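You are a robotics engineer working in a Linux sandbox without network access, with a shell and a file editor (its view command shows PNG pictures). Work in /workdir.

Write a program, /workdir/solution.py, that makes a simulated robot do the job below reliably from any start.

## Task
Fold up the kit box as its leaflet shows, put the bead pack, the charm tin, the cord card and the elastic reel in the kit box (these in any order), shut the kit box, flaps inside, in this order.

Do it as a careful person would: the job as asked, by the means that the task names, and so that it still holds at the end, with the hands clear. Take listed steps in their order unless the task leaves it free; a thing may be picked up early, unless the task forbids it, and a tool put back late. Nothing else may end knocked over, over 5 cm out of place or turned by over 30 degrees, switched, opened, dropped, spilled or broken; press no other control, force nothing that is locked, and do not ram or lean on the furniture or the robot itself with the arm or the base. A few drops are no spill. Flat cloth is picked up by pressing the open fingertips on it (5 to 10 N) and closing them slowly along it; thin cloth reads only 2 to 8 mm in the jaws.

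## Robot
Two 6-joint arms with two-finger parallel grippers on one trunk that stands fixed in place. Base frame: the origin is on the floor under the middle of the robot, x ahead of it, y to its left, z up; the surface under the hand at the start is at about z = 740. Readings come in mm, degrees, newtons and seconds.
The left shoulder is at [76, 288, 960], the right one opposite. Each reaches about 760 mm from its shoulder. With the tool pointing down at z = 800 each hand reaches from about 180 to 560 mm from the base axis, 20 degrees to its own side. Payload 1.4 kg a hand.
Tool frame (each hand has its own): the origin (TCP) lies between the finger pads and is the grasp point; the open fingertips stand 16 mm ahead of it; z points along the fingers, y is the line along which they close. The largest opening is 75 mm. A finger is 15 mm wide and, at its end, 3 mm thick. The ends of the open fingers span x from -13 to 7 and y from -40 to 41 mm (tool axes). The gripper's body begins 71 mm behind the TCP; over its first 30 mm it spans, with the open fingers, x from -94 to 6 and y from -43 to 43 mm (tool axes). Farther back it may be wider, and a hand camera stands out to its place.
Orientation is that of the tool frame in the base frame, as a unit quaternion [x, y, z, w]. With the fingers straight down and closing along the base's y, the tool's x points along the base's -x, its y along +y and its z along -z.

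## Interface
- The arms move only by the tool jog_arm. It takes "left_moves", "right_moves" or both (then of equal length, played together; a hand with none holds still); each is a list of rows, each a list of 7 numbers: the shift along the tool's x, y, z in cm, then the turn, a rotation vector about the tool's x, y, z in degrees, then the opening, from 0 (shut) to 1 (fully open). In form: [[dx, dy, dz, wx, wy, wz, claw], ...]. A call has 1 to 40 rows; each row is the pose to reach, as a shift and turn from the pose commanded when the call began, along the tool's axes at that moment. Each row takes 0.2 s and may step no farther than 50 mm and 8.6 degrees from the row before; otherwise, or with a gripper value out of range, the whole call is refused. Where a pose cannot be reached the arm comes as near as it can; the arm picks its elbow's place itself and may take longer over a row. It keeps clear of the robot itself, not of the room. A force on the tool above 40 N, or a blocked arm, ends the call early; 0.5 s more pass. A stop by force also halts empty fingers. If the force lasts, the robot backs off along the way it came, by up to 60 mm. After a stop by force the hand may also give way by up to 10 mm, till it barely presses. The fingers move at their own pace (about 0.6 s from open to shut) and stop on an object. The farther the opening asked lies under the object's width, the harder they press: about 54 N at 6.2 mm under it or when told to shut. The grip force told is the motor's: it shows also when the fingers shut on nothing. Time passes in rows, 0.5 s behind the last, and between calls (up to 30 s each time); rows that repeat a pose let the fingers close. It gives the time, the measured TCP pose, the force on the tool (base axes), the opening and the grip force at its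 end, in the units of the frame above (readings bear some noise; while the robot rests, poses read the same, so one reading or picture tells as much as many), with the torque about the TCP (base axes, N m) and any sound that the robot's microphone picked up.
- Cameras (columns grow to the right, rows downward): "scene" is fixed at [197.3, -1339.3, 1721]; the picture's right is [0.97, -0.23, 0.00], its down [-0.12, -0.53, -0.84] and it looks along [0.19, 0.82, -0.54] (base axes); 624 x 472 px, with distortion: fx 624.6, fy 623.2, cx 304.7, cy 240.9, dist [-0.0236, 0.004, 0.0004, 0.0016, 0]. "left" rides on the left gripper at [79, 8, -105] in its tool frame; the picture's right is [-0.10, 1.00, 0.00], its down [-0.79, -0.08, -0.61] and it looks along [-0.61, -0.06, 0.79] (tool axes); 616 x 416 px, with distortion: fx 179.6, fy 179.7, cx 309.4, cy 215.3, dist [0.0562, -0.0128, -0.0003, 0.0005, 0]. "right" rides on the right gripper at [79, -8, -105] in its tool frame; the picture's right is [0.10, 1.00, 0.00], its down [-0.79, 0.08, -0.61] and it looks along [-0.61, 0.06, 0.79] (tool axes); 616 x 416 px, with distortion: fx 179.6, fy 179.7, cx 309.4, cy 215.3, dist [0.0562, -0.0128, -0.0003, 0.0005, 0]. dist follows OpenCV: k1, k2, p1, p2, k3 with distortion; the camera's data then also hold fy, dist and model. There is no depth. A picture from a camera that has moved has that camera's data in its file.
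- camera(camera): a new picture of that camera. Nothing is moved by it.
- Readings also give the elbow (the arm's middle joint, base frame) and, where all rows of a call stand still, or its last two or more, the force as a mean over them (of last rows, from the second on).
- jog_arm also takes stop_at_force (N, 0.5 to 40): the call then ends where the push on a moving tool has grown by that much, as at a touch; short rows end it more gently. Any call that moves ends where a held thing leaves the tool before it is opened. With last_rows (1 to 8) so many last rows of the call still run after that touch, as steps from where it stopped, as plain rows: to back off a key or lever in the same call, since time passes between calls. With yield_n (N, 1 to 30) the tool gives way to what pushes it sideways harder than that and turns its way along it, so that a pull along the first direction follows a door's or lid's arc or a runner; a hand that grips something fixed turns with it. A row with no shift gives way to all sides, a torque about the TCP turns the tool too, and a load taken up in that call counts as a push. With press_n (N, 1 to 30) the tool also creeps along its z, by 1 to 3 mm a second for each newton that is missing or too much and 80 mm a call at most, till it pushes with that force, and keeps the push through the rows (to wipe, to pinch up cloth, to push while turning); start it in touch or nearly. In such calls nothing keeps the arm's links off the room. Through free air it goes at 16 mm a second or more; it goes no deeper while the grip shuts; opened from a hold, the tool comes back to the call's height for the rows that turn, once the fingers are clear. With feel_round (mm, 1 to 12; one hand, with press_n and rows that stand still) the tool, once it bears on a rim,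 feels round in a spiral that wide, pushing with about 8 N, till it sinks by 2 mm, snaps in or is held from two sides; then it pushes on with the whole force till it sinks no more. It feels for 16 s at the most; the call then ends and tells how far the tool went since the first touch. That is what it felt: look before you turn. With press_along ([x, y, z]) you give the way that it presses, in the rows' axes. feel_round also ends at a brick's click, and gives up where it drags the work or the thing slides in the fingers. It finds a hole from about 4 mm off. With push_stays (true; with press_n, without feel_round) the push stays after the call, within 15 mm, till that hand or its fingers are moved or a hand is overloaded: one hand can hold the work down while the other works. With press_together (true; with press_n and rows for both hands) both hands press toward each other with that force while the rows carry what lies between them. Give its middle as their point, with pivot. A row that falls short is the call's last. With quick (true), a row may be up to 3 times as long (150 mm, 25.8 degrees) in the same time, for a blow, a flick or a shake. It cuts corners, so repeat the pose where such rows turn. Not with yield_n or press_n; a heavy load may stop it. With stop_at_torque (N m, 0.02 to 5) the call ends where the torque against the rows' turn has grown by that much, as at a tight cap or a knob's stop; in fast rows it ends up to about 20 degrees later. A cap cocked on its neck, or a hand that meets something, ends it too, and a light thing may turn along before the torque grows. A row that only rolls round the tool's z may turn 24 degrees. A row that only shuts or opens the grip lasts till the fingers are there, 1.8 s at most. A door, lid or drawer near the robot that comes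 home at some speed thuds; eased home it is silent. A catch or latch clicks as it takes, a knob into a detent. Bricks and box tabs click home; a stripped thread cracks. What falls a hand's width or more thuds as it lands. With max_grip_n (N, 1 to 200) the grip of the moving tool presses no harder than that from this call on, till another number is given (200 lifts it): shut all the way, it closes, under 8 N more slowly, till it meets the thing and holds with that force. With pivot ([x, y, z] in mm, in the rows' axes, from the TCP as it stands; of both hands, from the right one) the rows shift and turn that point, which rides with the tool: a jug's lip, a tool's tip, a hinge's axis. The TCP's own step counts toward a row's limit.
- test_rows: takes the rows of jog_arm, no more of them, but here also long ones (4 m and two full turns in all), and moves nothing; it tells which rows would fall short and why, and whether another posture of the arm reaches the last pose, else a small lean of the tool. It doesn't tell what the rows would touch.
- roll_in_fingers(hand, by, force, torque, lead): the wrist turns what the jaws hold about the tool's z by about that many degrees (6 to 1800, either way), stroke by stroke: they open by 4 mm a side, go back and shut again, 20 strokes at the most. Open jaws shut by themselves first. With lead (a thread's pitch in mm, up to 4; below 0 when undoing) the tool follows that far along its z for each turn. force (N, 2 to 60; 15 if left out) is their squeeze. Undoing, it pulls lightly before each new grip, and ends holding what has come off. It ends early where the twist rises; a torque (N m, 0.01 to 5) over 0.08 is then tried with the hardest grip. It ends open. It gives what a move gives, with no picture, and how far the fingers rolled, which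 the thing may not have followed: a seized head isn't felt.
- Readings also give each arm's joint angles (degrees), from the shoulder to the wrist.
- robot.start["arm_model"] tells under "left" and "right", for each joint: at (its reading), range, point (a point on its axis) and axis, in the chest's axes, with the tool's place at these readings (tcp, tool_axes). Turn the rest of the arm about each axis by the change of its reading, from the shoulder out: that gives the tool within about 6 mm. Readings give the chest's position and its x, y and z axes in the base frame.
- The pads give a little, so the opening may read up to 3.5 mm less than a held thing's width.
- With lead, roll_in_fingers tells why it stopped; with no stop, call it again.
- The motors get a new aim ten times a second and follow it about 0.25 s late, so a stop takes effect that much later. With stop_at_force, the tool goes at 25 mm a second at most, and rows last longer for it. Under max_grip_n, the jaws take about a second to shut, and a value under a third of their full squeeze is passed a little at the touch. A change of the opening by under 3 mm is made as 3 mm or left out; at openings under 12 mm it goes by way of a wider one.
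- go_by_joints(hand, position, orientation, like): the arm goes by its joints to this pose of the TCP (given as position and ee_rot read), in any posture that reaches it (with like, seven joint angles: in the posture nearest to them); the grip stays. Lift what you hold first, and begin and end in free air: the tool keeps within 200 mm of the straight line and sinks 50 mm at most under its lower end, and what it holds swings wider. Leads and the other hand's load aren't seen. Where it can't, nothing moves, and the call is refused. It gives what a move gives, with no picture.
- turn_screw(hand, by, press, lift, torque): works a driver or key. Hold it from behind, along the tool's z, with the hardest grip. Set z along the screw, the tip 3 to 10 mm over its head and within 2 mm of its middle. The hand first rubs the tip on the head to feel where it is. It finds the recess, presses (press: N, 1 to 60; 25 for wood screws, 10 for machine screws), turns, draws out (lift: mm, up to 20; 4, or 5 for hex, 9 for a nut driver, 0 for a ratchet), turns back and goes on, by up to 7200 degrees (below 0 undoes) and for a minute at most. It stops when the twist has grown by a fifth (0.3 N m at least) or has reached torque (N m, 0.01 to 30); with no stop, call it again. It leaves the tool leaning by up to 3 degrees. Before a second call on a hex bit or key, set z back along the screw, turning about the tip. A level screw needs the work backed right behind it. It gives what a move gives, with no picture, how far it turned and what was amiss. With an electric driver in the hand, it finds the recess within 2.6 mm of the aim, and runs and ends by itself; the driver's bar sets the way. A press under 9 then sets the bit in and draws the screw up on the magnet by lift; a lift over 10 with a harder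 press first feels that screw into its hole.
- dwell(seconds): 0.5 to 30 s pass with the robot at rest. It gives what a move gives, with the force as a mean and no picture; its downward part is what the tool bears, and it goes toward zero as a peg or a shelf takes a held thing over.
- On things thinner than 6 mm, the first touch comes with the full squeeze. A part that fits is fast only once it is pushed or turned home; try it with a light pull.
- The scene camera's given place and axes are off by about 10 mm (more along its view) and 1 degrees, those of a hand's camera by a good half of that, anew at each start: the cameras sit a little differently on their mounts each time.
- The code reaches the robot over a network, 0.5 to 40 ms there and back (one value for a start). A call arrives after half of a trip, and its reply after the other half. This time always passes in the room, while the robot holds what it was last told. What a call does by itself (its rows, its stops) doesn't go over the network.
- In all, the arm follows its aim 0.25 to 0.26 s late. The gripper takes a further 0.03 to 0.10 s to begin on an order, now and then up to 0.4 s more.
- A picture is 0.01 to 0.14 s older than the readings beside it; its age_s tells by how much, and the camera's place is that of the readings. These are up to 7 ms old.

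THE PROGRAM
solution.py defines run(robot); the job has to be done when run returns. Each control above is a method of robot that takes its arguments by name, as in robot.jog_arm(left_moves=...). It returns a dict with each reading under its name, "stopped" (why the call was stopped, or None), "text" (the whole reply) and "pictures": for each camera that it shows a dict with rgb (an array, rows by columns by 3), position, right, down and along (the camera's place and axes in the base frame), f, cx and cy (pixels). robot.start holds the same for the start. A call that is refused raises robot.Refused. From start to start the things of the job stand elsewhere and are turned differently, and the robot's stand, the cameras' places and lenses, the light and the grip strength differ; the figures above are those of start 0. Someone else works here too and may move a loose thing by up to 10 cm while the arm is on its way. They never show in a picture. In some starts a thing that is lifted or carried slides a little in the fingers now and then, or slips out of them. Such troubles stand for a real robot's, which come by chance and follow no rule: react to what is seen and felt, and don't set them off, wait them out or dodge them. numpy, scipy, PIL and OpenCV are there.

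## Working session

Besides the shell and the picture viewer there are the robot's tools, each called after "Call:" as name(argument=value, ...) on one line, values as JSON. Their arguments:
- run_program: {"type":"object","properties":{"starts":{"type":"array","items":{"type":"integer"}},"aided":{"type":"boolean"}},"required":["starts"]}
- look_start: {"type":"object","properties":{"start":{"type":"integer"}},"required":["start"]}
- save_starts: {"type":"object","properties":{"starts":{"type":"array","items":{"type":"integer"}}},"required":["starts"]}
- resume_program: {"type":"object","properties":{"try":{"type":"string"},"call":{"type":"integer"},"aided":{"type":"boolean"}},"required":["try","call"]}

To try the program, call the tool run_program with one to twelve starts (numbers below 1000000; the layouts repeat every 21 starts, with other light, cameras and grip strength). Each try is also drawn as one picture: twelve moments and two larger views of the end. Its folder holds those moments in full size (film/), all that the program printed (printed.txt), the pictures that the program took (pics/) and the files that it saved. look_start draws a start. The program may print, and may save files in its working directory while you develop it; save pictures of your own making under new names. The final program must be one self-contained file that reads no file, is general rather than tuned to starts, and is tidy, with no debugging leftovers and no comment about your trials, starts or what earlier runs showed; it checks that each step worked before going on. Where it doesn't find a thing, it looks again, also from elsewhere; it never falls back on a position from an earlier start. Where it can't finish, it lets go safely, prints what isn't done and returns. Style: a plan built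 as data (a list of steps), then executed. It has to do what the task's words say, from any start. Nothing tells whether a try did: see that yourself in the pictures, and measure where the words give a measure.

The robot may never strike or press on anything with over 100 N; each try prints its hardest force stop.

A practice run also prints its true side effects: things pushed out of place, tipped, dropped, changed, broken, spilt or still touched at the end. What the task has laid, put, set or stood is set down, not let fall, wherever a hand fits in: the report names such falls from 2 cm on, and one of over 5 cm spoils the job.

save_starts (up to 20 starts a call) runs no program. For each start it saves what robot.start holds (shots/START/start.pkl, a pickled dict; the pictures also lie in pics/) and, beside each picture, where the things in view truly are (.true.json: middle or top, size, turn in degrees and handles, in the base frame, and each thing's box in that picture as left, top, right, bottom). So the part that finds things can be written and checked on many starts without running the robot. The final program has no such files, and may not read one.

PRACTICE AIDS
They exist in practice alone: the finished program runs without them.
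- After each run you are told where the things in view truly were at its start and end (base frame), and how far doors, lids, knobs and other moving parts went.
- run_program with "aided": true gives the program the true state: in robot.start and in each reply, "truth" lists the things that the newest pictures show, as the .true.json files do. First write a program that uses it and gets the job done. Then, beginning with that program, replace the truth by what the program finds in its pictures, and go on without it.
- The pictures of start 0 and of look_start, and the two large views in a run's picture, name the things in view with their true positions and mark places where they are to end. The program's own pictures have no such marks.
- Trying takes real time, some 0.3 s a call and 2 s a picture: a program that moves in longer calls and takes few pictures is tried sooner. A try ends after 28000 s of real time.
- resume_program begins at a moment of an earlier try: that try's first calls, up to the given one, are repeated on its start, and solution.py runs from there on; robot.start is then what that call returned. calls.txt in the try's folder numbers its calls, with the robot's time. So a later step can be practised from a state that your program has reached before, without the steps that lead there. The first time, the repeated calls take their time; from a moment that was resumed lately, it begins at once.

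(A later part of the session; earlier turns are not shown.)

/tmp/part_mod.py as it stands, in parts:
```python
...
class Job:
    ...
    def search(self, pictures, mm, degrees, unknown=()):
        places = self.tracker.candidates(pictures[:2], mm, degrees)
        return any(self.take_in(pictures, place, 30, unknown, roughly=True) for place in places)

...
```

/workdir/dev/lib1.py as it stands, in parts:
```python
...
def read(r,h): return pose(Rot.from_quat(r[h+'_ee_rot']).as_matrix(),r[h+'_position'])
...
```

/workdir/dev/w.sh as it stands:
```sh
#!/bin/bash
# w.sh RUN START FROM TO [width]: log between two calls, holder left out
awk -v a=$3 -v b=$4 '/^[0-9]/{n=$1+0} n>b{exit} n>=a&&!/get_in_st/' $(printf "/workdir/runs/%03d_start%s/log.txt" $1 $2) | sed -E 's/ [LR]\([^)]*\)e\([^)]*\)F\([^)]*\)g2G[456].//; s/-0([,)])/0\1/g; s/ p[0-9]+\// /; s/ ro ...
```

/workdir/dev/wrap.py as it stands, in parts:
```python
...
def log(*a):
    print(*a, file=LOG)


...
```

View /workdir/runs/081_start150/film.png

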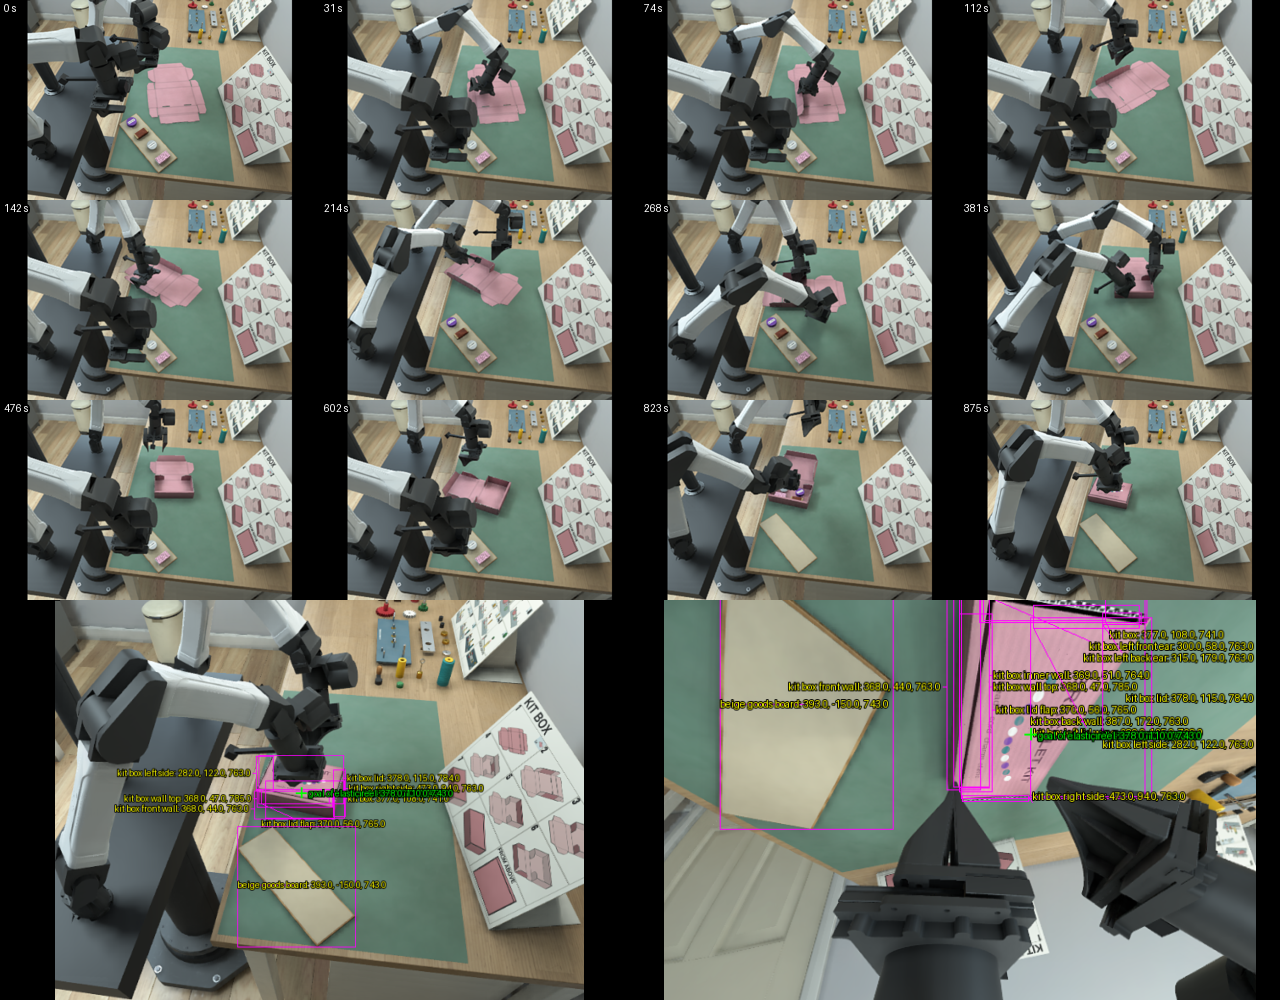

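```bash
cd /workdir && bash dev/w.sh 81 150 436 530 170
```

```text
436 set_down/rise R(33,-35,103)e(-1,1,3)g70
== 13 put the charm tin in the box @436 706s real 2387s
   team@436 [('r', [270, 21])] margin 11
437 take/travel L(-46,181,195)e(0,-4,-1)g40 R(82,-291,104)e(1,-1,-1)g75
438 take R(81,-291,94)e(0,-2,0)g75
   spot charm tin 429,-170,0 true 437,-161,48
440 take/go_down R(78,-293,50)e(-2,-2,-2)g75
   spot charm tin 428,-171,0 true 437,-161,48
442 take/go_down R(77,-295,27)e(-3,-3,-2)g67
443 take R(75,-295,3)e(-5,-3,2)F(0,0,-2)g67
   spot charm tin 428,-167,0 true 437,-161,48
444 take R(75,-291,3)e(-4,-2,-2)g67
445 take/steer R(80,-286,7)e(1,2,3)F(0,0,1)g67
446 take R(83,-284,10)e(4,5,5)F(0,0,1)g42G10
447 p2142 R(76,-287,65)e(-2,1,0)g42G11
448 travel L(-55,226,196)e(23,-53,-1)g40 R(60,-148,65)e(102,-168,0)g19 !! stopped in row 5 (right hand): the held thing left the tool; the commanded pose is now the measu
451 travel L(-76,278,196)e(2,-1,-1)g40 R(-47,18,66)e(-5,-2,0)
   FAILED it is not between the fingers
452 let_go L(-76,278,195)e(0,-1,-1)g75 R(-49,17,64)e(-2,-2,-2)
453 let_go/rise R(-48,20,203)e(1,3,9)
   look@457 ok n2 fit67,107 place(387,124,-8) off(-3,-1,0;0.8)
458 view/travel L(-22,105,242)e(-1,1,-1)g75 R(12,-296,244)e(0,-1,0)g75
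   spot charm tin 411,-163,0 true 418,-158,-110
   team@460 [('r', [270, 21])] margin 11
461 take/travel L(-51,182,198)e(0,-1,1)g75 R(61,-288,101)e(-1,-1,-3)g75
462 take R(62,-287,92)e(-1,-1,-2)g75
   spot charm tin 408,-166,0 true 418,-158,-110
464 take/go_down R(59,-290,50)e(-1,0,-1)g75
   spot charm tin 408,-168,0 true 418,-158,-110
466 take/go_down R(59,-293,28)e(-2,-1,-1)g67
467 take R(57,-294,2)e(-4,-2,2)F(0,0,-2)g67
   spot charm tin 408,-164,0 true 418,-158,-110
468 take R(54,-289,2)e(-5,-1,-2)g67
469 take/steer R(62,-285,8)e(2,3,4)F(0,0,1)g67
470 take R(63,-283,9)e(4,4,5)F(0,0,1)g42G12
471 p2142 R(58,-286,65)e(-1,1,0)g42G12
472 travel L(-86,279,197)e(-1,1,1)g75 R(-45,18,63)e(-3,-2,-2)g42G11
   look@473 ok n1 fit93,114 place(383,122,-8) off(3,3,0;0.0)
474 p2147 R(-43,18,53)e(-1,-2,-3)g42G12
475 set_down R(-44,17,9)e(-2,-3,-3)g42G11
476 set_down R(-43,17,10)e(-1,-3,5)F(0,0,-2)g42G12
477 set_down R(-46,13,7)e(-3,-4,-3)g51 MOVED m tin(-65,309)
478 set_down/rise R(-47,11,93)e(-1,-2,-7)g51
== 14 put the elastic reel in the box @478 760s real 2505s
   team@478 [('r', [270, 38])] margin 10
479 take/rise R(-47,11,99)e(0,0,-1)g51
480 take/travel L(-51,187,197)e(-3,2,0)g75 R(-37,-196,105)e(0,1,1)g75
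481 take R(-39,-197,93)e(-1,0,-1)g75
   spot elastic reel 320,-66,0 true 323,-62,47
483 take/go_down R(-40,-199,49)e(-2,-2,-2)g75
   spot elastic reel 320,-68,0 true 323,-62,47
485 take/go_down R(-40,-201,26)e(-3,-2,-3)g70
486 take R(-43,-203,3)e(-6,-4,2)F(0,0,-2)g70
   spot elastic reel 320,-61,0 true 323,-62,47
487 take R(-39,-192,6)e(-1,0,1)g70
488 take/steer R(-38,-192,6)e(0,0,1)F(0,0,-1)g70
489 take R(-37,-192,7)e(1,0,2)F(0,0,-1)g45G10
490 p2142 R(-37,-191,67)e(1,1,2)g40
491 travel L(-51,187,197)e(-3,2,0)g75 R(-58,-222,61)e(-100,-244,-4)g28 !! stopped in row 1 (right hand): the held thing left the tool; the commanded pose is now the measu
494 travel L(-51,187,197)e(-2,1,0)g75 R(42,23,64)e(0,0,-2)
   FAILED it is not between the fingers
495 let_go L(-50,188,197)e(0,1,0)g75 R(41,22,64)e(0,0,0)
496 let_go/rise R(40,20,179)e(-1,-3,-15)
499 review/rise R(40,19,187)e(0,1,-7)
   look@501 ok n2 fit94,106 place(386,121,-7) off(-3,0,0;-0.3)
502 view/rise R(37,19,200)e(1,0,7)
503 view/travel L(-21,107,241)e(-1,0,-2)g75 R(11,-293,244)e(0,0,0)g75
   spot elastic reel 324,-64,0 true 330,-60,46
   team@505 [('r', [270, 38])] margin 10
506 take/travel L(-51,186,197)e(0,0,1)g75 R(-40,-194,105)e(-2,0,1)g75
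```

```bash
cd /workdir && cat src/h_job.py src/e_scene.py
```

```text
# ---------------------------------------------------------------- what the steps share

SURVEY = [      # for each hand: where its tip is, and its attitude
    {"left": ((380, 230, 900), (90, 10, 0, 1)), "right": ((360, -170, 900), (-90, 10, 0, -1))},
    {"left": ((470, 190, 850), (90, 35, 15, 1)), "right": ((440, -40, 860), (-90, 35, 15, -1))},
    {"left": ((400, 200, 860), (170, 15, 10, -1)), "right": ((430, -120, 850), (-170, 15, 10, 1))},
    {"left": ((430, 170, 860), (50, 10, 20, 1)), "right": ((400, -130, 880), (-50, 25, 15, -1))},
]


class Job:
    """The robot, what it knows of the scene, and the skills that several steps use."""

    def __init__(self, robot):
        self.tracker = Tracker(robot.start)
        self.arms = Arms(robot, self.tracker)
        self.table = self.planner = None

    # -- looking

    def survey(self):
        """Look round from several poses: find the box, the arms' errors, the mat and the goods."""
        arms, tracker = self.arms, self.tracker
        pictures = [arms.picture(hand) for hand in HANDS]
        for views in SURVEY:
            pictures += self.view(views)
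        for picture in pictures:
            tracker.use_fingertips(picture)
        tracker.expect_place((450, 100, 0))
        if not self.search(pictures, 192, 180):
            raise Failed("the blank is not to be seen")
        self.table = Table(tracker, pictures)
        self.planner = Planner(tracker, self.table)
        for name in GOODS:
            self.spot(name, pictures)

    def view(self, views):
        """Pictures from poses in the base frame; fingers that are empty open."""
        self.arms.rise(*HANDS, height=self.headroom())
        lift = shift(z=max(0.0, self.headroom() - 110))
        self.arms.travel({hand: inverse(self.arms.frame) @ lift @ reach(point, attitude(*way))
                          for hand, (point, way) in views.items()},
                         gap={hand: OPENING for hand in views if not self.arms.laden(hand)})
        return [self.arms.picture(hand) for hand in views]

    def take_in(self, pictures, place, mm, unknown=(), roughly=False):
        """Fit the box, believed near a place, to pictures; unless most of them fit, nothing is kept."""
        tracker, fits = self.tracker, []
        before = tracker.x.copy(), tracker.P.copy()
        tracker.expect_place(place, mm, mm / 2)
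        for picture in pictures:
            tracker.move_on(picture)
            begin = next(tracker.candidates([picture], 48, 16)) if roughly else None
            fits.append(tracker.update(picture, unknown, begin))
        if np.mean(fits) < (0.7 if len(fits) > 2 else 0.5):
            tracker.x, tracker.P = before
            return False
        self.arms.frame = on_table(tracker.place)
        return True

    def search(self, pictures, mm, degrees, unknown=()):
        places = self.tracker.candidates(pictures[:2], mm, degrees)
        return any(self.take_in(pictures, place, 30, unknown, roughly=True) for place in places)

    def look(self, *hands, mm=4.0, unknown=(), settles=lambda pictures: True):
        """Find the box from where the hands are.  If that does not settle it, look from elsewhere and come back."""
        arms, found = self.arms, False
        poses = {hand: arms.frame @ arms.aim(hand) for hand in HANDS}
        gaps = {hand: arm.gap for hand, arm in arms.arm.items()}
        for views in [None, *SURVEY]:
            pictures = self.view(views) if views else [arms.picture(hand) for hand in hands]
            spread = (128, 48) if views else (32, 16)
            if self.take_in(pictures, self.tracker.place, mm, unknown) or self.search(pictures, *spread, unknown):
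                found = True
                if settles(pictures):
                    break
        if not found:
            raise Failed("the box is not to be seen")
        if views:
            poses = {hand: inverse(arms.frame) @ T for hand, T in poses.items()}
            arms.travel({hand: self.clear_above(T) for hand, T in poses.items()}, gap=gaps)

    def look_again(self, *hands):
        """Make sure that the box has stayed under the hands."""
        place = self.tracker.place
        self.look(*hands)
        if norm((self.tracker.place - place) * (1, 1, 3)) > 30:
            raise Failed("the box is not where it was")

    def measure(self, ranges, mm=4.0):
        """Look how some creases stand, given the angles to try for each, till one choice clearly fits best."""
        trials = grid(*ranges.values())
        scores = np.zeros(len(trials))

        def settles(pictures):
            scores[:] += sum(self.tracker.agreement(picture, ranges, trials) for picture in pictures)
            best = trials[scores.argmax()]
            self.tracker.expect_angles(dict(zip(ranges, best)), 3.0)
            return (scores[abs(trials - best).max(1) > 11] < scores.max() - 1.5).all()

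        self.look(*HANDS, mm=mm, unknown=ranges, settles=settles)
        return self.tracker.angles

    def review(self, ranges):
        """Raise the hands and see how things stand."""
        self.arms.rise(*HANDS, height=self.headroom())
        return self.measure(ranges) if ranges else self.look(*HANDS)

    def spot(self, name, pictures, near=None, higher=0.0, within=60.0):
        """Look for a good in pictures, near a place or all over the mat, and note where it is."""
        table = self.table
        low, high = (table.low, table.high) if near is None else (near[:2] - within, near[:2] + within)
        foot = BOARD.height if near is None else table.foot(near)
        place = find_good(self.tracker, pictures, GOODS[name], low, high, foot + higher)
        if place is not None:
            table.goods[name] = place
        return place is not None

    # -- moving

    def headroom(self):
        return max(card_points(self.tracker.angles)[:, 2].max() + 55, 95.0)

    def clear_above(self, T):
        """A pose, raised till it clears the box."""
        return shift(z=max(self.headroom() - tip_of(T)[2], 0.0)) @ T

    def approach(self, goals, gap=None):
        """Bring hands over poses, with shut fingers unless told, and look at the box from there."""
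        self.arms.rise(*HANDS, height=self.headroom())
        self.arms.travel({hand: self.clear_above(goals[hand]) if hand in goals else None for hand in HANDS},
                         gap={**dict.fromkeys(goals, 0.0), **(gap or {})})
        self.look_again(*goals)

    def hold(self, holder, force):
        """Press the card onto the table."""
        self.arms.go({holder.hand: holder.stroke(10.0)})
        self.arms.go({holder.hand: holder.stroke()}, {holder.hand: -1.5 * Z}, mm=5)
        for share in (0.6, 1.0):
            self.arms.go({holder.hand: holder.stroke()}, {holder.hand: -share * force * Z}, hold=1)

    def grip(self, hand, T, name):
        """Shut the fingers on a panel."""
        self.arms.go({hand: T}, gap={hand: 0.0}, hold=4, max_grip_n=200)
        if not 0.6 < self.arms.gap(hand) < 6:
            raise Failed(f"the {name} is not between the fingers")

    def braced(self, hand, path, push, **options):
        """Take a hand through poses with a push, while the other one, which holds the box, bears half of it."""
        arms, other = self.arms, OTHER[hand]
        counter = np.r_[-0.5 * push[:2], arms.push(other)[2]]
        arms.go({hand: path, other: arms.aim(other)}, push={hand: push, other: counter}, **options)

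    def follow(self, hand, stroke, contact, force, begin, end, gap=None, between=None, step=13.0):
        """Push along a stroke, the harder the more the hand lags; gives how far it got.

        For each stage of the stroke, `contact` tells the point that is pushed and which way, and `force` how hard.
        """
        arms, at, stalls, extra, aside = self.arms, begin, 0, 0.0, 0.0
        for _ in range(30):
            aim = min(at + step, end)
            point, way = contact(aim)
            way = unit(way + contact(at)[1])
            across = unit(np.cross(way, np.cross(contact(at + 30)[1], contact(at - 30)[1])))
            self.braced(hand, stroke(aim), (force(aim) + extra) * way + aside * across,
                        gap=gap and {hand: gap(aim)}, mm=6, gradually=True)
            if between:
                between()
            got = apply(arms.pose(hand) @ inverse(stroke(aim)), point)
            stages = np.arange(at - 20, aim + 25)
            reached = stages[np.argmin([norm(contact(stage)[0] - got) for stage in stages])]
            stalls = stalls + 1 if reached < at + step / 4 and extra >= 6 else 0
            soft = arms.compliance(hand)
            extra = np.clip(extra + 1.1 * (point - got) @ way / (way @ soft @ way) + 0.2, -2, 6)
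            aside = np.clip(aside + 0.45 * (contact(reached)[0] - got) @ across / (across @ soft @ across), -3, 3)
            at = reached
            if at > end - 4 or stalls > 1:
                break
        return at

    def steer(self, goals, times=1, most=(14, 14, 14), ahead=None):
        """Move to poses against whatever resists, by adding to the pushes what is missing and what lies ahead."""
        arms = self.arms
        pushes = {hand: arms.push(hand) + (ahead or {}).get(hand, 0.0) for hand in goals}
        for _ in range(times):
            for hand in goals:
                lag = tip_of(arms.aim(hand)) - arms.tip(hand)
                missing = lag * (0.3, 0.9, 0.9) / np.diag(arms.compliance(hand))
                pushes[hand] = np.clip(pushes[hand] + missing, np.negative(most), most)
            arms.go(goals, push=pushes, mm=5, hold=1)

    def ease(self, *hands):
        """Take the load off hands where they are."""
        self.arms.go({hand: self.arms.pose(hand) for hand in hands})

    def let_go(self):
        """Open the fingers that may hold something, and raise both hands clear."""
        arms = self.arms
        wider = {hand: np.interp(arms.gap(hand), [0.5, 1, 6, 10], [0, 16, 22, 40]) + arms.gap(hand) for hand in HANDS}
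        arms.go({hand: arms.pose(hand) for hand in HANDS}, gap=wider, hold=3, max_grip_n=200)
        arms.rise(*HANDS, height=self.headroom())
        arms.get_in_step()

    # -- sliding the box to where a step can be done

    def pinch(self, grip):
        """Take a side between the fingers, which sets it upright."""
        arms, hand, side = self.arms, grip.hand, f"{grip.stroke.args[0]} side"
        out = np.clip(25 * cos(self.tracker.angles[side]), 0, 15)
        arms.go({hand: [shift(z=35) @ grip.stroke(out), grip.stroke(out)]}, mm=20)
        self.grip(hand, grip.stroke(), side)
        self.tracker.expect_angles({side: 88})

    def carry(self, grip, path):
        arms, hand = self.arms, grip.hand
        self.approach({hand: grip.stroke()}, gap={hand: 48})
        self.pinch(grip)
        arms.go({hand: list(inverse(arms.frame) @ on_table(path[1:]) @ shift(z=2) @ grip.stroke())}, mm=18, degrees=5)
        arms.frame = on_table(path[-1])
        arms.go({hand: grip.stroke()})
        arms.go({hand: grip.stroke()}, gap={hand: 24}, hold=2)

    def drag(self, team, path, force=7.0):
        arms = self.arms
        self.approach({part.hand: part.stroke() for part in team})
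        arms.go({part.hand: part.stroke(10.0) for part in team})
        arms.go({part.hand: part.stroke() for part in team}, push=dict.fromkeys(HANDS, -force * Z), mm=5)
        frames = inverse(arms.frame) @ on_table(path)
        for k in range(0, len(path) - 1, 2):
            paths = {part.hand: list(frames[k:k + 3] @ part.stroke()) for part in team}
            ways = {hand: tip_of(poses[-1]) - tip_of(poses[0]) for hand, poses in paths.items()}
            pushes = {hand: force * (0.55 * way / max(norm(way), 12) - Z) for hand, way in ways.items()}
            arms.go({hand: poses[1:] for hand, poses in paths.items()}, push=pushes, mm=10, degrees=4)
        arms.go({hand: arms.pose(hand) for hand in HANDS}, push=dict.fromkeys(HANDS, -2 * Z))

    def make_ready(self, steps):
        """Choose the team for the first of these steps, after sliding the box to a better place if need be."""
        planner, tracker = self.planner, self.tracker
        for _ in range(7):
            team, margin = planner.choose(steps[0].teams(self))
            if margin >= ENOUGH:
                return team
            standing = tracker.angles["left side"] > 55
            grips = side_grips() if standing else flat_grips()
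            path = planner.route(grips, (step.teams(self) for step in steps))
            if len(path) < 2:
                break
            grip, path = planner.leg(grips, path)
            if standing:
                self.carry(*grip, path)
            else:
                self.drag(grip, path)
            tracker.expect_place(path[-1])
            self.arms.rise(*HANDS, height=self.headroom())
            self.look(*(part.hand for part in grip), mm=15)
        team, margin = planner.choose(steps[0].teams(self))
        if margin < -2:
            raise Failed("there is no place at which the hands can do it")
        return team


# ---------------------------------------------------------------- the table and the goods

LEAFLET_HEIGHT = 320.0


@dataclass
class Thing:
    """A flat block, or a disc if it is as long as it is wide."""
    length: float
    width: float
    height: float
    coloured: float         # the length of the part that has its colour
    colour: object = None   # tells its pixels by their tint
    slot: tuple = None      # its place in the box
    lowest: float = 3.0     # the colour shows from this height up; shiny sides mirror what is round them

    @property
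    def round(self):
        return self.length == self.width

    def distance(self, points, place, length):
        """How far points lie outside its outline."""
        local = (points[..., :2] - place[:2]) @ turn(Z, place[2])[:2, :2]
        if self.round:
            return norm(local) - self.width / 2
        beyond = abs(local) - (length / 2, self.width / 2)
        return norm(np.maximum(beyond, 0)) + np.minimum(beyond.max(-1), 0)

    def match(self, votes, points, yaws):
        """The place at which its outline best parts high votes within from low ones without, and how well."""
        cell = points[1, 0, 0] - points[0, 0, 0]
        count = int((np.hypot(self.length, self.width) / 2 + 10) / cell)
        across, scores = cell * np.arange(-count, count + 1), []
        for yaw in yaws:
            beyond = self.distance(grid(across, across), (0, 0, yaw), self.coloured).reshape(len(across), -1)
            inside = np.clip(0.5 - beyond / cell, 0, 1)
            around = (1 - inside) * (beyond < 9)
            stencil = (inside / inside.sum() - around / around.sum()) / 2
            scores.append(cv2.filter2D(votes, -1, stencil, borderType=cv2.BORDER_CONSTANT))
        score = np.max(scores)
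        k, i, j = np.median(np.argwhere(np.array(scores) >= score - 0.004), 0).round().astype(int)
        return np.array([*points[i, j, :2], yaws[k]]), score


BOARD = Thing(290, 100, 6, 290)
GOODS = {
    "bead pack": Thing(58, 30, 17, 56, lambda r, b: (r > 0.08) & (b > 0.03) & (abs(b - r + 0.01) < 0.1), (-42, -25)),
    "cord card": Thing(62, 32, 17, 46, lambda r, b: (r > 0.3) & (b < -0.08) & (r + b > 0.12), (42, -25)),
    "charm tin": Thing(43, 43, 17, 43, lambda r, b: (r < b + 0.02) & (abs(r + b + 0.02) < 0.15), (-42, 25), 17),
    "elastic reel": Thing(46, 46, 16, 46, lambda r, b: (b > 0.28) & (b > r + 0.1), (42, 25)),
}


def patch(low, high, cell, height=0.0):
    """A grid of points at a height over the table."""
    xs, ys = (np.arange(a, b, cell) for a, b in zip(low, high))
    return grid(xs, ys, [TABLE + height]).reshape(len(xs), len(ys), 3)


def from_above(tracker, pictures, masks, points, heights=(0.0,)):
    """Votes from -1 to 1 on whether masks show over points at all these heights; 0 where nothing is seen."""
    total, count = 0.0, 1e-9
    for picture, mask in zip(pictures, masks):
        camera, layer = tracker.camera(picture), np.where(tracker.own_gripper(picture), np.nan, 2.0 * mask - 1)
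        values = np.min([picture.sample(layer, picture.project(camera, points + z * Z), np.nan, 1) for z in heights], 0)
        weights = np.isfinite(values) * (200 / norm(points - camera[:3, 3])) ** 3
        total, count = total + weights * np.nan_to_num(values), count + weights
    return total / count * (count > 0.02)


def find_good(tracker, pictures, good, low, high, foot):
    """The place (x, y, yaw) of a good that stands at a height within a rectangle, or None."""
    masks, yaws = [], np.arange(0, 180, 15.0)
    for picture in pictures:
        coloured = opened(good.colour(picture.red, picture.blue) & ~tracker.own_gripper(picture), 3)
        gleaming = (picture.blue > 0.06) & (picture.rgb[..., 1] > 140) & grown(opened(coloured, 7), 41)
        masks.append(~opened(~(coloured | gleaming), 15))
    for cell in (2.0, 1.0):
        points = patch(low, high, cell, foot)
        votes = from_above(tracker, pictures, masks, points, (good.lowest, good.height))
        place, score = good.match(votes, points, [0.0] if good.round else yaws)
        low, high, yaws = place[:2] - 50, place[:2] + 50, place[2] + np.arange(-14, 15, 2.0)
    return place if score > 0.42 else None


class Table:
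    """The mat, and how far points stay from what lies on it and stands round it."""

    def __init__(self, tracker, pictures):
        points = patch((100, -600), (1000, 800), 4.0)
        local = apply(inverse(tracker.box()), points)
        blank = grown(np.any([panel.covers(local) for panel in PANELS.values()], 0), 7)
        votes = from_above(tracker, pictures, [p.mat for p in pictures], points)
        mat = opened(votes > 0, 3)
        parts = ndimage.label(mat | blank)[0]
        mat &= parts == parts[blank].max()
        xs, ys = points[mat.sum(1) > 20, 0, 0], points[0, mat.sum(0) > 12, 1]
        self.low, self.high = np.array([xs[0], ys[0]]), np.array([xs[-1], ys[-1]])
        inside = ((points[..., :2] > self.low) & (points[..., :2] < self.high)).all(-1)
        self.board = BOARD.match(np.where(inside & ~blank, -votes, -1.0), points, np.arange(0, 180, 3.0))[0]
        self.goods = {}

    def foot(self, place):
        """How high over the table a good stands at a place."""
        return BOARD.height * (BOARD.distance(place, self.board, BOARD.length) < 0)

    def from_edge(self, points):
        """How far points lie within the table's near and right edges."""
        return (points[..., :2] - self.low).min(-1) + 15

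    def room(self, points, but=None):
        """The distance of points from the leaflet and the tools behind the mat, and from the goods.

        The board counts too, unless a good is left out in order to take it.
        """
        solids = [((self.high + (-30, 70) - points[..., :2]).min(-1), LEAFLET_HEIGHT)]
        solids += [(GOODS[name].distance(points, place, GOODS[name].length), self.foot(place) + GOODS[name].height)
                   for name, place in self.goods.items() if name != but]
        if not but:
            solids.append((BOARD.distance(points, self.board, BOARD.length), BOARD.height))
        aside = np.array([solid[0] for solid in solids])
        above = np.array([points[..., 2] - TABLE - solid[1] for solid in solids])
        return np.where((aside > 0) & (above > 0), np.hypot(aside, above), np.maximum(aside, above)).min(0)
```

```bash
cd /workdir && grep -h "FAILED" runs/07[2-9]_*/log.txt runs/08*/log.txt | sort | uniq -c | sort -rn | head -30; for s in 152 164 166; do grep -n -B16 -A12 "FAILED" runs/081_start$s/log.txt | cut -c1-190; echo; done
```

```text
     14    FAILED the lid stands open
     14    FAILED a pose was out of reach
     14    FAILED 4 tries did not do it
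      9    FAILED the box is not where it was
      8    FAILED stopped in row 3 (right hand): the arm was blocked (hand on something outside); the commanded pose is now the measured one
      8    FAILED it has been moved
      5    FAILED stopped in row 2 (right hand): the force on the tool passed its limit at 40 N (the readings are from after the stop); the commanded pose is now the measured one
      5    FAILED it is not between the fingers
      5    FAILED it is gone
      4    FAILED it stands at 84 degrees
      4    FAILED it stands at 16 degrees
      4    FAILED it stands at 0 degrees
      3    FAILED stopped in row 8 (right hand): the arm was blocked; the commanded pose is now the measured one
      3    FAILED stopped in row 2 (right hand): the arm was blocked (hand on something outside); the commanded pose is now the measured one
      3    FAILED it stands at 8 degrees
      2    FAILED there is no place at which the hands can do it
      2    FAILED the tabs did not click
      2    FAILED the box is not to be seen
      2    FAILED stopped in row 22 (left hand): the arm was blocked (arm near the other arm); the commanded pose is now the measured one
      2    FAILED it stands at 28 degrees
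      1    FAILED the flap is not between the fingers
      1    FAILED the blank is not to be seen
      1    FAILED stopped in row 6 (left hand): the force on the tool passed its limit at 40 N (the readings are from after the stop); the commanded pose is now the measured one
      1    FAILED stopped in row 3 (left hand): the force on the tool passed its limit at 40 N (the readings are from after the stop); the commanded pose is now the measured one
      1    FAILED stopped in row 26 (right hand): the force on the tool passed its limit at 40 N (the readings are from after the stop); the commanded pose is now the measured one
      1    FAILED stopped in row 2 (right hand): the arm was blocked; the commanded pose is now the measured one
      1    FAILED it stands at 56 degrees
      1    FAILED it stands at 3 degrees
      1    FAILED it stands at 22 degrees
      1    FAILED a finger stands on something
524-503 take/rise R(-43,14,197)e(0,-2,4)g51
525-504 take/travel L(167,-198,109)e(-1,0,5)g75 R(107,-507,197)e(-2,-2,-1)g51
526-505 p2138/take L(168,-199,99)e(0,-1,4)g75
527-   spot elastic reel 495,-22,0 true 489,-19,-47
528-507 take/go_down L(170,-201,51)e(-1,1,-0)g75
529-   spot elastic reel 492,-22,0 true 489,-19,-47
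530-509 take/go_down L(168,-201,31)e(0,2,1)g70
531-510 p2138/take L(165,-199,7)e(-3,3,6)F(0,0,-2)g70
532-   spot elastic reel 492,-22,0 true 489,-19,-47
533-511 p2138/take L(164,-199,7)e(-4,3,-2)g70
534-512 take/steer L(172,-203,15)e(3,-1,6)F(0,0,0)g70
535-513 p2138/take L(173,-205,16)e(5,-3,7)F(0,0,0)g45G14
536-514 p2142 L(167,-200,66)e(-2,2,0)g23 !! stopped in row 3 (left hand): the held thing left the tool; the commanded pose is now the measured one
537-515 p2142/get_in_st
538-516 p2142/get_in_st MOVED  reel(4,5)
539-517 p2142 L(168,-202,69)e(0,0,4) R(106,-508,197)e(-3,-2,-1)g51
540:   FAILED it is not between the fingers
541-518 let_go L(168,-202,71)e(0,0,2) R(105,-509,198)e(-1,-2,0)g75
542-519 let_go/rise L(169,-201,191)e(1,1,-2)
543-520 let_go/get_in_st
544-521 let_go/get_in_st
545-   look@523 ok n2 fit25,60 place(372,212,-13) off(-2,1,0;-0.8)
546-524 view/travel L(4,19,244)e(1,0,1)g75 R(71,-378,242)e(-1,-2,-2)g75
547-   spot elastic reel 495,-12,0 true 498,-14,-51
548-   team@526 [('l', [180, 21])] margin 9
549-527 take/travel L(162,-196,104)e(-2,-3,-0)g75 R(99,-507,198)e(0,-1,0)g75
550-528 p2138/take L(163,-197,94)e(-1,-3,-0)g75
551-   spot elastic reel 495,-17,0 true 498,-14,-51
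552-530 take/go_down L(165,-198,52)e(0,0,0)g75

517-493 take/rise R(39,-32,103)e(1,1,3)g70
518-494 take/travel L(-57,109,197)e(0,3,-3)g40 R(260,-209,101)e(1,-4,-4)g75
519-495 p2138/take R(262,-207,97)e(3,-3,2)g75
520-   spot charm tin 528,-115,0 true 530,-109,82
521-497 take/go_down R(261,-208,51)e(1,-1,-0)g75
522-   spot charm tin 528,-116,0 true 530,-109,82
523-499 take/go_down R(260,-208,29)e(-1,0,-1)g67
524-500 p2138/take R(258,-210,6)e(-3,-2,5)F(0,0,-2)g67
525-   spot charm tin 528,-114,0 true 530,-109,82
526-501 p2138/take R(259,-206,10)e(0,0,2)g67
527-502 take/steer R(260,-206,12)e(1,0,4)F(0,0,-0)g67
528-503 p2138/take R(261,-205,12)e(1,1,4)F(0,0,-0)g42G15
529-504 p2142 R(259,-207,66)e(-1,-1,1)g27 !! stopped in row 3 (right hand): the held thing left the tool; the commanded pose is now the measured one
530-505 p2142/get_in_st
531-506 p2142/get_in_st MOVED m tin(9,5)
532-507 p2142 L(-57,108,196)e(0,3,-3)g40 R(258,-207,67)e(-2,-1,2)
533:   FAILED it is not between the fingers
534-508 let_go L(-58,109,195)e(-1,1,-1)g75 R(258,-207,67)e(0,0,0)
535-509 let_go/rise R(256,-208,189)e(-2,-1,-1)
536-510 let_go/get_in_st
537-511 let_go/get_in_st
538-512 review/rise R(255,-209,189)e(0,0,-1)
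539-   look@514 ok n2 fit38,49 place(373,177,-24) off(0,-3,0;0.3)
540-515 view/travel L(-14,51,238)e(1,0,-1)g75 R(128,-322,241)e(1,1,2)g75
541-   spot charm tin 535,-106,0 true 538,-102,78
542-   team@517 [('r', [270, 30])] margin 10
543-518 take/travel L(-57,102,200)e(0,0,1)g75 R(264,-197,105)e(1,1,0)g75
544-519 p2138/take R(262,-197,93)e(-1,0,-1)g75
545-   spot charm tin 537,-107,0 true 538,-102,78

439-   look@417 ok n1 fit225,255 place(449,57,-12) off(1,-1,0;-0.2)
440-418 p2147 R(-48,26,54)e(-1,1,-1)g42G12
441-419 p2148/set_down R(-49,26,11)e(-2,1,-1)g42G12
442-420 p2148/set_down R(-50,25,7)e(-3,0,2)F(0,0,-2)g42G12
443-421 p2148/set_down R(-50,24,6)e(0,0,-1)g51 lbe=86 MOVED m tin(17,260)
444-422 set_down/rise R(-52,24,97)e(-2,0,-3)g51
445-== 14 put the elastic reel in the box @422 666s real 2249s
446-   team@422 [('r', [270, 30])] margin 10
447-423 take/rise R(-52,27,105)e(0,3,5)g51
448-424 take/travel L(-145,218,196)e(0,-1,-0)g40 R(126,-191,100)e(-2,1,-4)g75
449-425 p2138/take R(128,-190,93)e(0,1,-1)g75
450-   spot elastic reel 543,-155,0 true 544,-148,-81
451-427 take/go_down R(134,-191,50)e(-2,1,-1)g75 MOVED  reel(-29,9)
452-   spot elastic reel None true 515,-139,-81
453-429 take/go_down R(134,-192,28)e(-1,0,-2)g70
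454-430 p2138/take R(134,-191,20)e(-1,1,19)F(0,0,-2)g70
455:   FAILED a finger stands on something
456-431 let_go L(-146,217,195)e(-1,0,-1)g75 R(137,-190,25)e(3,1,5)g75
457-432 let_go/rise R(142,-188,186)e(6,2,-0)g75
458-433 let_go/get_in_st
459-434 let_go/get_in_st
460-435 review/rise R(151,-183,186)e(8,4,-1)g75
461-   look@437 ok n2 fit51,95 place(448,56,-12) off(1,1,0;0.5)
462-438 view/rise R(161,-180,187)e(7,2,0)g75
463-439 view/travel L(-103,156,235)e(-1,0,-1)g75 R(-39,-242,236)e(0,-2,-0)g75
464-   spot elastic reel 510,-138,0 true 512,-139,-81
465-   team@441 [('r', [270, 30])] margin 10
466-442 take/travel L(-146,219,197)e(0,1,0)g75 R(105,-180,106)e(3,1,2)g75
467-443 p2138/take R(103,-180,94)e(1,1,-1)g75
```

```bash
cd /workdir && cat > dev/t_grasp.py <<'E'
import re, sys, glob
for run in sys.argv[1:]:
    for f in sorted(glob.glob(f"runs/{int(run):03d}_*/log.txt")):
        L = open(f).read().split("\n"); out = []
        for i, l in enumerate(L):
            if "take/steer" in l:
                name = [x for x in L[:i] if x.startswith("== ")][-1].split()[4]
                def tip(s):
                    m = re.search(r"[LR]\(([-\d,]+)\)e\(([-\d,]+)\)", s); return [list(map(float, g.split(","))) for g in m.groups()]
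                j = max(k for k in range(i) if re.search(r"take [LR].*F\(0,0,-[12]\)", L[k]) and "spot" in L[k + 1])
                k = next(k for k in range(i, i + 5) if re.search(r"G\d", L[k]) or k == i + 4)
                t, g = tip(L[j]), tip(L[k])
                rest = L[k + 1:k + 12]
                end = next((n for n, x in enumerate(rest) if "set_down" in x or "FAILED" in x), None)
                bad = end is not None and "FAILED" in rest[end]
                G = re.search(r"G(\d+)", L[k])
                out.append(f"{name[:4]} dz{g[0][2]-t[0][2]:.0f} e({g[1][0]:.0f},{g[1][1]:.0f}) G{G and G.group(1)}" + (" SLIP" if bad else ""))
        if out: print(f.split("/")[1], " | ".join(out))
E
python3 dev/t_grasp.py 79 81; grep -n "def grasp" -A12 src/g_strokes.py; cat src/d_motion.py
```

```text
079_start126 bead dz3 e(1,1) G15 | cord dz5 e(2,1) G15 | char dz6 e(2,0) G9 | elas dz5 e(0,1) G11
079_start128 bead dz3 e(1,3) G12 | cord dz5 e(2,1) G14 SLIP | cord dz6 e(1,0) G14 | char dz4 e(-1,0) G15 | elas dz3 e(1,2) G14
079_start133 bead dz0 e(2,0) G16 | cord dz2 e(-1,-1) G16 | char dz6 e(2,3) G11 | elas dz4 e(-1,-2) G12
079_start135 bead dz6 e(2,1) G14 | cord dz4 e(0,0) G14 | char dz2 e(-2,0) G14 | elas dz1 e(2,0) G14
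079_start136 bead dz5 e(1,2) G15 | cord dz4 e(0,-1) G16
079_start137 bead dz5 e(3,3) G16 | cord dz7 e(2,2) G16 | char dz6 e(4,4) G11 | elas dz1 e(-2,-4) G12
079_start140 bead dz5 e(4,4) G16 | cord dz5 e(-2,0) G11 | char dz3 e(3,2) G12 | elas dz6 e(1,3) G11
079_start141 bead dz4 e(2,1) G14 | cord dz3 e(3,1) G15 | char dz2 e(-1,2) G15 | elas dz4 e(0,4) G14
081_start148 bead dz6 e(4,7) G15 | cord dz5 e(1,1) G15 | char dz4 e(-2,1) G15 | elas dz3 e(0,2) G15
081_start150 bead dz1 e(-1,2) G12 | cord dz5 e(3,3) G10 | char dz7 e(4,5) G10 SLIP | char dz7 e(4,4) G12 | elas dz4 e(1,0) G10 SLIP | elas dz-1 e(0,-2) G12
081_start151 bead dz5 e(4,4) G12 | cord dz2 e(1,2) G13 | char dz6 e(4,5) G16 | elas dz2 e(2,0) G12
081_start152 bead dz5 e(0,0) G15 | cord dz0 e(-3,-3) G15 | char dz5 e(2,3) G15 | elas dz9 e(5,-3) G14 SLIP | elas dz6 e(-1,1) G15
081_start153 bead dz5 e(2,3) G16 | cord dz4 e(3,3) G10 | char dz3 e(0,3) G10 | elas dz4 e(3,0) G11
081_start159 bead dz5 e(1,4) G15 | cord dz7 e(3,3) G9 | char dz6 e(2,6) G12 | elas dz4 e(-2,4) G10
081_start160 bead dz5 e(1,1) G14 | cord dz7 e(5,1) G11 | char dz5 e(2,2) G17 | elas dz3 e(-3,2) G13
081_start163 bead dz4 e(3,5) G16 | cord dz6 e(-2,-1) G15 | char dz6 e(1,0) G12 | elas dz4 e(0,1) G12
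081_start164 bead dz7 e(4,1) G14 | cord dz7 e(4,7) G15 | char dz6 e(1,1) G15 SLIP | char dz5 e(0,3) G15 | elas dz5 e(1,3) G10
081_start165 bead dz1 e(-3,-3) G16 | cord dz6 e(0,-1) G12 | char dz5 e(-1,0) G15 | elas dz4 e(-1,2) G12
081_start166 bead dz4 e(3,4) G13 | cord dz4 e(-4,-2) G12 | char dz5 e(1,0) G12 | elas dz3 e(-1,2) G12
081_start167 bead dz5 e(3,5) G14 | cord dz5 e(2,0) G12 | char dz7 e(6,8) G12 | elas dz2 e(-2,1) G12
108:def grasp(camera, pitch, point=(0, 0), foot=0.0):
109-    """Fingers round a good that stands at a point."""
110-    offset = (9 * sin(pitch - 21) - 5) * np.array([cos(camera), sin(camera)])
111-    return reach([*(point - offset), foot + 3.5], facing(camera, pitch))
112-
113-
114-def side_grips():
115-    """Ways to slide the box by its left side without touching the ears."""
116-    ears = card_points({"left side": 90, "left front ear": 90, "left back ear": 90}, ["left side"])
117-    grips = parts("left", on_side, [()], ["left"], (270, 90), (10, -15), (10, -15, 30), gap=48)
118-    return [(part,) for part in clear_of(ears, grips, 11)]
119-
120-
# ---------------------------------------------------------------- moving the soft arms

FRICTION = np.array([0.22, 0.8, 0.55, 0.45, 0.5, 0.35])     # how far each joint trails its command
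STIFFNESS = np.array([80.0, 80.0, 80.0, 10.0, 10.0, 10.0])  # N m per radian
FLEX = np.array([0.14, 0.11, 0.11, 0.02, 0.03, 0.03])       # the links give so much more, unseen by the readings
MOST_LEAD = (105.0, 13.3)                                   # mm, degrees; farther off its command, an arm is blocked
JAW_STEP = 3.5                                              # the least by which the opening can be changed
USABLE = np.maximum(LIMITS + (1, -1), [[-180]] * 2 + [[FOREARM_BEND + 18]] + [[-180]] * 3).T
PARKS = grid((0, -20, -40, -60), [8], [101], [62], [90], [0])   # joint angles ever farther out of the other arm's way


def give(hand, q, push):
    """How far the motors give under the push of the tip, and how far that moves the tip and turns the tool."""
    R, origin, centres, axes = arm_chain(hand, q)
    levers = np.cross(axes, (origin + R @ APEX)[..., None, :] - centres)
    radians = (levers @ push[..., None])[..., 0] / 1000 / STIFFNESS
    moved, turned = ((radians[..., None] * rates).sum(-2) for rates in (levers, axes))
    return np.degrees(radians), moved, np.degrees(turned)


def strain(hand, q, push):
    """A push as a share of the most that the arm can exert."""
    return np.maximum(*(norm(lead) / most for lead, most in zip(give(hand, q, push)[1:], MOST_LEAD)))


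@dataclass
class Arm:
    sent: np.ndarray        # the pose that the robot was last told
    target: np.ndarray      # the joint readings that are wanted
    gap: float
    sliding: np.ndarray = field(default_factory=lambda: np.zeros(6))    # which way each joint last went
    push: np.ndarray = field(default_factory=lambda: np.zeros(3))       # the force that the tip exerts
    lead: np.ndarray = field(default_factory=lambda: np.zeros(6))       # how far the motors give under it
    most: float = np.inf    # the push that has proved bearable in this posture
    overloads: int = 0


class Arms:
    """Moves both tools to true poses, given in a working frame, and lets their tips push."""

    def __init__(self, robot, tracker):
        self.robot, self.tracker, self.reply = robot, tracker, robot.start
        self.frame, self.heard = np.eye(4), ""
        poses = {hand: read_tool(self.reply, hand) for hand in HANDS}
        self.arm = {hand: Arm(T, joints_for(hand, T), OPENING) for hand, T in poses.items()}

    def joints(self, hand):
        """The joint readings, less what the links give under the load."""
        arm, read = self.arm[hand], joints_for(hand, read_tool(self.reply, hand))
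        return read - FLEX * (arm.target + (1 + FLEX) * arm.lead - read)

    def gap(self, hand):
        return self.reply[f"{hand}_finger_gap"]

    def laden(self, hand):
        """Whether the fingers are told to shut and something thicker than card keeps them open."""
        return self.arm[hand].gap == 0 and self.gap(hand) > 20

    def pose(self, hand):
        return inverse(self.frame) @ self.tracker.tool(hand, self.joints(hand))

    def aim(self, hand):
        return inverse(self.frame) @ self.tracker.tool(hand, self.arm[hand].target)

    def tip(self, hand):
        return tip_of(self.pose(hand))

    def push(self, hand):
        return self.frame[:3, :3].T @ self.arm[hand].push

    def compliance(self, hand):
        """How far the tip moves per newton along each axis."""
        axes = self.frame[:3, :3]
        return give(hand, self.arm[hand].target, axes.T)[1] @ axes

    def joints_near(self, hand, poses):
        """The joint readings for poses in the base frame; where a joint is at its end, the attitude gives way."""
        def miss(q, T):
            got = self.tracker.tool(hand, q)
            return np.r_[tip_of(got) - tip_of(T), 0.4 * rotation_vector(T[:3, :3].T @ got[:3, :3])]

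        exact = self.tracker.joints(hand, np.array(poses))
        route = np.clip(exact, *USABLE)
        for k in np.flatnonzero((route != exact).any(1)):
            fit = optimize.least_squares(miss, route[k], bounds=USABLE, args=(poses[k],), ftol=1e-3)
            if norm(fit.fun[:3]) > 6:
                raise Failed(f"the {hand} hand cannot reach")
            route[k] = fit.x
        return route

    def go(self, paths, push=None, gap=None, mm=30.0, degrees=6.0, hold=0, **options):
        """Take hands through poses together; hands that are not named keep their pose and push."""
        paths = {h: list(path) if isinstance(path, list) else [path] for h, path in paths.items()}
        count = max(map(len, paths.values()))
        paths = {h: [self.aim(h)] + path + path[-1:] * (count - len(path)) for h, path in paths.items()}
        rows = {h: [] for h in paths}
        for k in range(count):
            n = max(steps_between(path[k], path[k + 1], mm, degrees) for path in paths.values())
            for h, path in paths.items():
                rows[h] += [self.frame @ blend(path[k], path[k + 1], (i + 1) / n) for i in range(n)]
        self.run({h: self.joints_near(h, poses) for h, poses in rows.items()}, push, gap, hold, **options)

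    def run(self, routes, push=None, gap=None, hold=0, gradually=False, **options):
        """Follow rows of joint angles, leading each joint by its friction and by the load it is to bear."""
        commands = {}
        for hand, route in routes.items():
            arm, commands[hand] = self.arm[hand], []
            wanted = self.frame[:3, :3] @ (push or {}).get(hand, np.zeros(3))
            before, arm.gap = arm.gap, float(np.clip((gap or {}).get(hand, arm.gap), 0, OPENING))
            for i, q in enumerate(list(route) + [route[-1]] * hold):
                arm.push = wanted if i or len(route) + hold == 1 else (arm.push + wanted) / 2
                arm.push = arm.push / max(strain(hand, q, arm.push), norm(arm.push) / arm.most, 1.0)
                lead = give(hand, q, arm.push)[0]
                arm.sliding = np.clip(arm.sliding + 4 * (q - arm.target) + (lead - arm.lead), -1, 1)
                arm.target, arm.lead = q, lead
                command = q + arm.sliding * FRICTION + (1 + FLEX) * lead
                command[2] = max(command[2], FOREARM_BEND + 4)
                to_go = gradually * max(1 - (i + 1) / len(route), 0) * (before - arm.gap)
                commands[hand].append((tool_at(hand, np.clip(command, *(LIMITS + (0.5, -0.5)).T)),
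                                       arm.gap + JAW_STEP * int(to_go / JAW_STEP)))
        self.send([dict(zip(commands, row)) for row in zip(*commands.values())], options)

    def send(self, todo, options):
        """Jog through commanded poses and openings, in calls and steps of the size that the robot takes."""
        def jog(hand, T, gap):
            D = inverse(self.arm[hand].sent) @ T
            return [*map(float, D[:3, 3] / 10), *map(float, rotation_vector(D[:3, :3])), gap / OPENING]

        while todo:
            rows, last = [], {h: self.arm[h].sent for h in todo[0]}
            for row in todo:
                n = max(steps_between(last[h], T, 48, 8.4) for h, (T, _) in row.items())
                rows += [{h: (blend(last[h], T, (i + 1) / n), gap) for h, (T, gap) in row.items()} for i in range(n)]
                last = {h: T for h, (T, _) in row.items()}
            batch, todo = rows[:40], rows[40:]
            moves = {f"{hand}_moves": [jog(hand, *row[hand]) for row in batch] for hand in last}
            try:
                self.reply = self.robot.jog_arm(**moves, **options)
            except self.robot.Refused as refusal:
                self.halt(refusal)
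            text, stopped = self.reply["text"], self.reply["stopped"]
            self.heard += "".join(line for line in text.splitlines() if line.startswith("heard"))
            if stopped and "row" in stopped and ("left the tool" in stopped or self.overloaded(stopped)):
                done = int(stopped.split("row ")[1].split()[0])
                resting = {h: (arm.sent, arm.gap) for h, arm in self.arm.items()}
                todo = [{**resting, **row} for row in batch[min(done, len(batch) - 1):] + todo]
                if hand := self.overloaded(stopped):
                    todo = self.push_less(hand, todo)
                self.get_in_step()
            elif stopped or "out of reach" in text:
                self.halt(stopped or "a pose was out of reach")
            else:
                for hand, (T, _) in batch[-1].items():
                    self.arm[hand].sent = T

    def overloaded(self, stopped):
        """The hand, if any, that was stopped by its own push on the card and may go on more gently."""
        return next((hand for hand, arm in self.arm.items() if f"({hand} hand)" in stopped and norm(arm.push) > 4
                     and arm.overloads < 2 and "left the tool" not in stopped and "other arm" not in stopped), None)

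    def push_less(self, hand, rows):
        """Commanded rows with a fifth less of a hand's push."""
        arm = self.arm[hand]
        rows = [{**row, hand: (tool_at(hand, joints_for(hand, row[hand][0]) - 0.2 * arm.lead), row[hand][1])}
                for row in rows]
        arm.push, arm.lead, arm.most, arm.overloads = 0.8 * arm.push, 0.8 * arm.lead, 0.8 * norm(arm.push), arm.overloads + 1
        return rows

    def halt(self, reason):
        self.get_in_step()
        self.arm = {hand: Arm(arm.sent, joints_for(hand, arm.sent), arm.gap if self.laden(hand) else self.gap(hand))
                    for hand, arm in self.arm.items()}
        raise Failed(reason)

    def get_in_step(self):
        """After a stop the robot's command is known only roughly; a move by the joints sets it anew."""
        for hand in HANDS:
            self.arm[hand].sent = read_tool(self.reply, hand)
            try:
                self.reply = self.robot.go_by_joints(
                    hand=hand, position=list(self.reply[f"{hand}_position"]),
                    orientation=list(self.reply[f"{hand}_ee_rot"]), like=list(self.reply[f"{hand}_joint angles"]))
            except self.robot.Refused as refusal:
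                print(f"the {hand} arm is out of step: {refusal}")

    def rise(self, *hands, height=110.0, gap=None):
        """Lift hands straight up from where they are till their tips are that high over the table."""
        paths = {}
        for hand in hands:
            T = self.pose(hand)
            lift = TABLE + height - apply(self.frame, tip_of(T))[2]
            if lift > 1:
                self.arm[hand].target = self.joints(hand)
                paths[hand] = shift(z=lift) @ T
        if paths:
            self.go(paths, gap=gap)

    def swing(self, stops):
        """Poses through stops in joint angles, along which no tip sinks under its way's ends."""
        rows = {h: [] for h in stops}
        for k in range(len(next(iter(stops.values()))) - 1):
            n = max(int((abs(q[k + 1] - q[k]) / [5, 5, 6, 7, 7, 8]).max()) + 1 for q in stops.values())
            for hand, q in stops.items():
                low = min(tip_of(self.tracker.tool(hand, end))[2] for end in q[k:k + 2])
                for share in np.arange(1, n + 1) / n:
                    T = self.tracker.tool(hand, q[k] + share * (q[k + 1] - q[k]))
                    rows[hand].append(shift(z=max(0.0, low - tip_of(T)[2])) @ T)
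        return rows

    def travel(self, goals, gap=None):
        """Swing raised hands to far poses (None parks one), round each other if need be."""
        ends = {h: self.joints_near(h, [self.frame @ T])[0] for h, T in goals.items() if T is not None}
        aside, ways = dict.fromkeys(HANDS, PARKS[0]), []
        for hand in goals.keys() - ends.keys():
            room = arms_apart(links(hand, PARKS), links(OTHER[hand], ends[OTHER[hand]]))
            ends[hand] = aside[hand] = PARKS[np.minimum(room, 90).argmax()]
        for detour in ((), *[(h,) for h in goals], tuple(goals)):
            stops = {}
            for hand, end in ends.items():
                now = self.arm[hand].target
                via = [np.r_[aside[hand][:5], q[5]] for q in (now, end)] if hand in detour else [now, now]
                stops[hand] = [now, *via[:2 * bool(detour)], end]
            poses = self.swing(stops)
            routes = {hand: self.joints_near(hand, poses[hand]) for hand in poses}
            ways.append((self.clearance(routes), routes))
            if ways[-1][0] > 25:
                break
        for hand in goals:
            self.arm[hand].most, self.arm[hand].overloads = np.inf, 0
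        self.run(max(ways, key=lambda way: way[0])[1], gap=gap, hold=1)

    def clearance(self, routes):
        """How near the arms come to each other along routes of joint angles."""
        left, right = np.broadcast_arrays(*(routes.get(hand, self.arm[hand].target) for hand in HANDS))
        hands = [hands_apart(self.tracker.tool("left", a), self.tracker.tool("right", b)) for a, b in zip(left, right)]
        return min(*hands, 10 + arms_apart(links("left", left), links("right", right)).min())

    def wait(self, seconds):
        self.reply = self.robot.dwell(seconds=seconds)

    def picture(self, hand):
        lens = self.robot.camera(camera=hand)["pictures"][hand]
        flex = joints_for(hand, read_tool(self.reply, hand)) - self.joints(hand)
        return Picture(hand, lens, joints_for(hand, read_camera(lens) @ inverse(self.tracker.mounts[hand])) - flex,
                       self.gap(hand))
```

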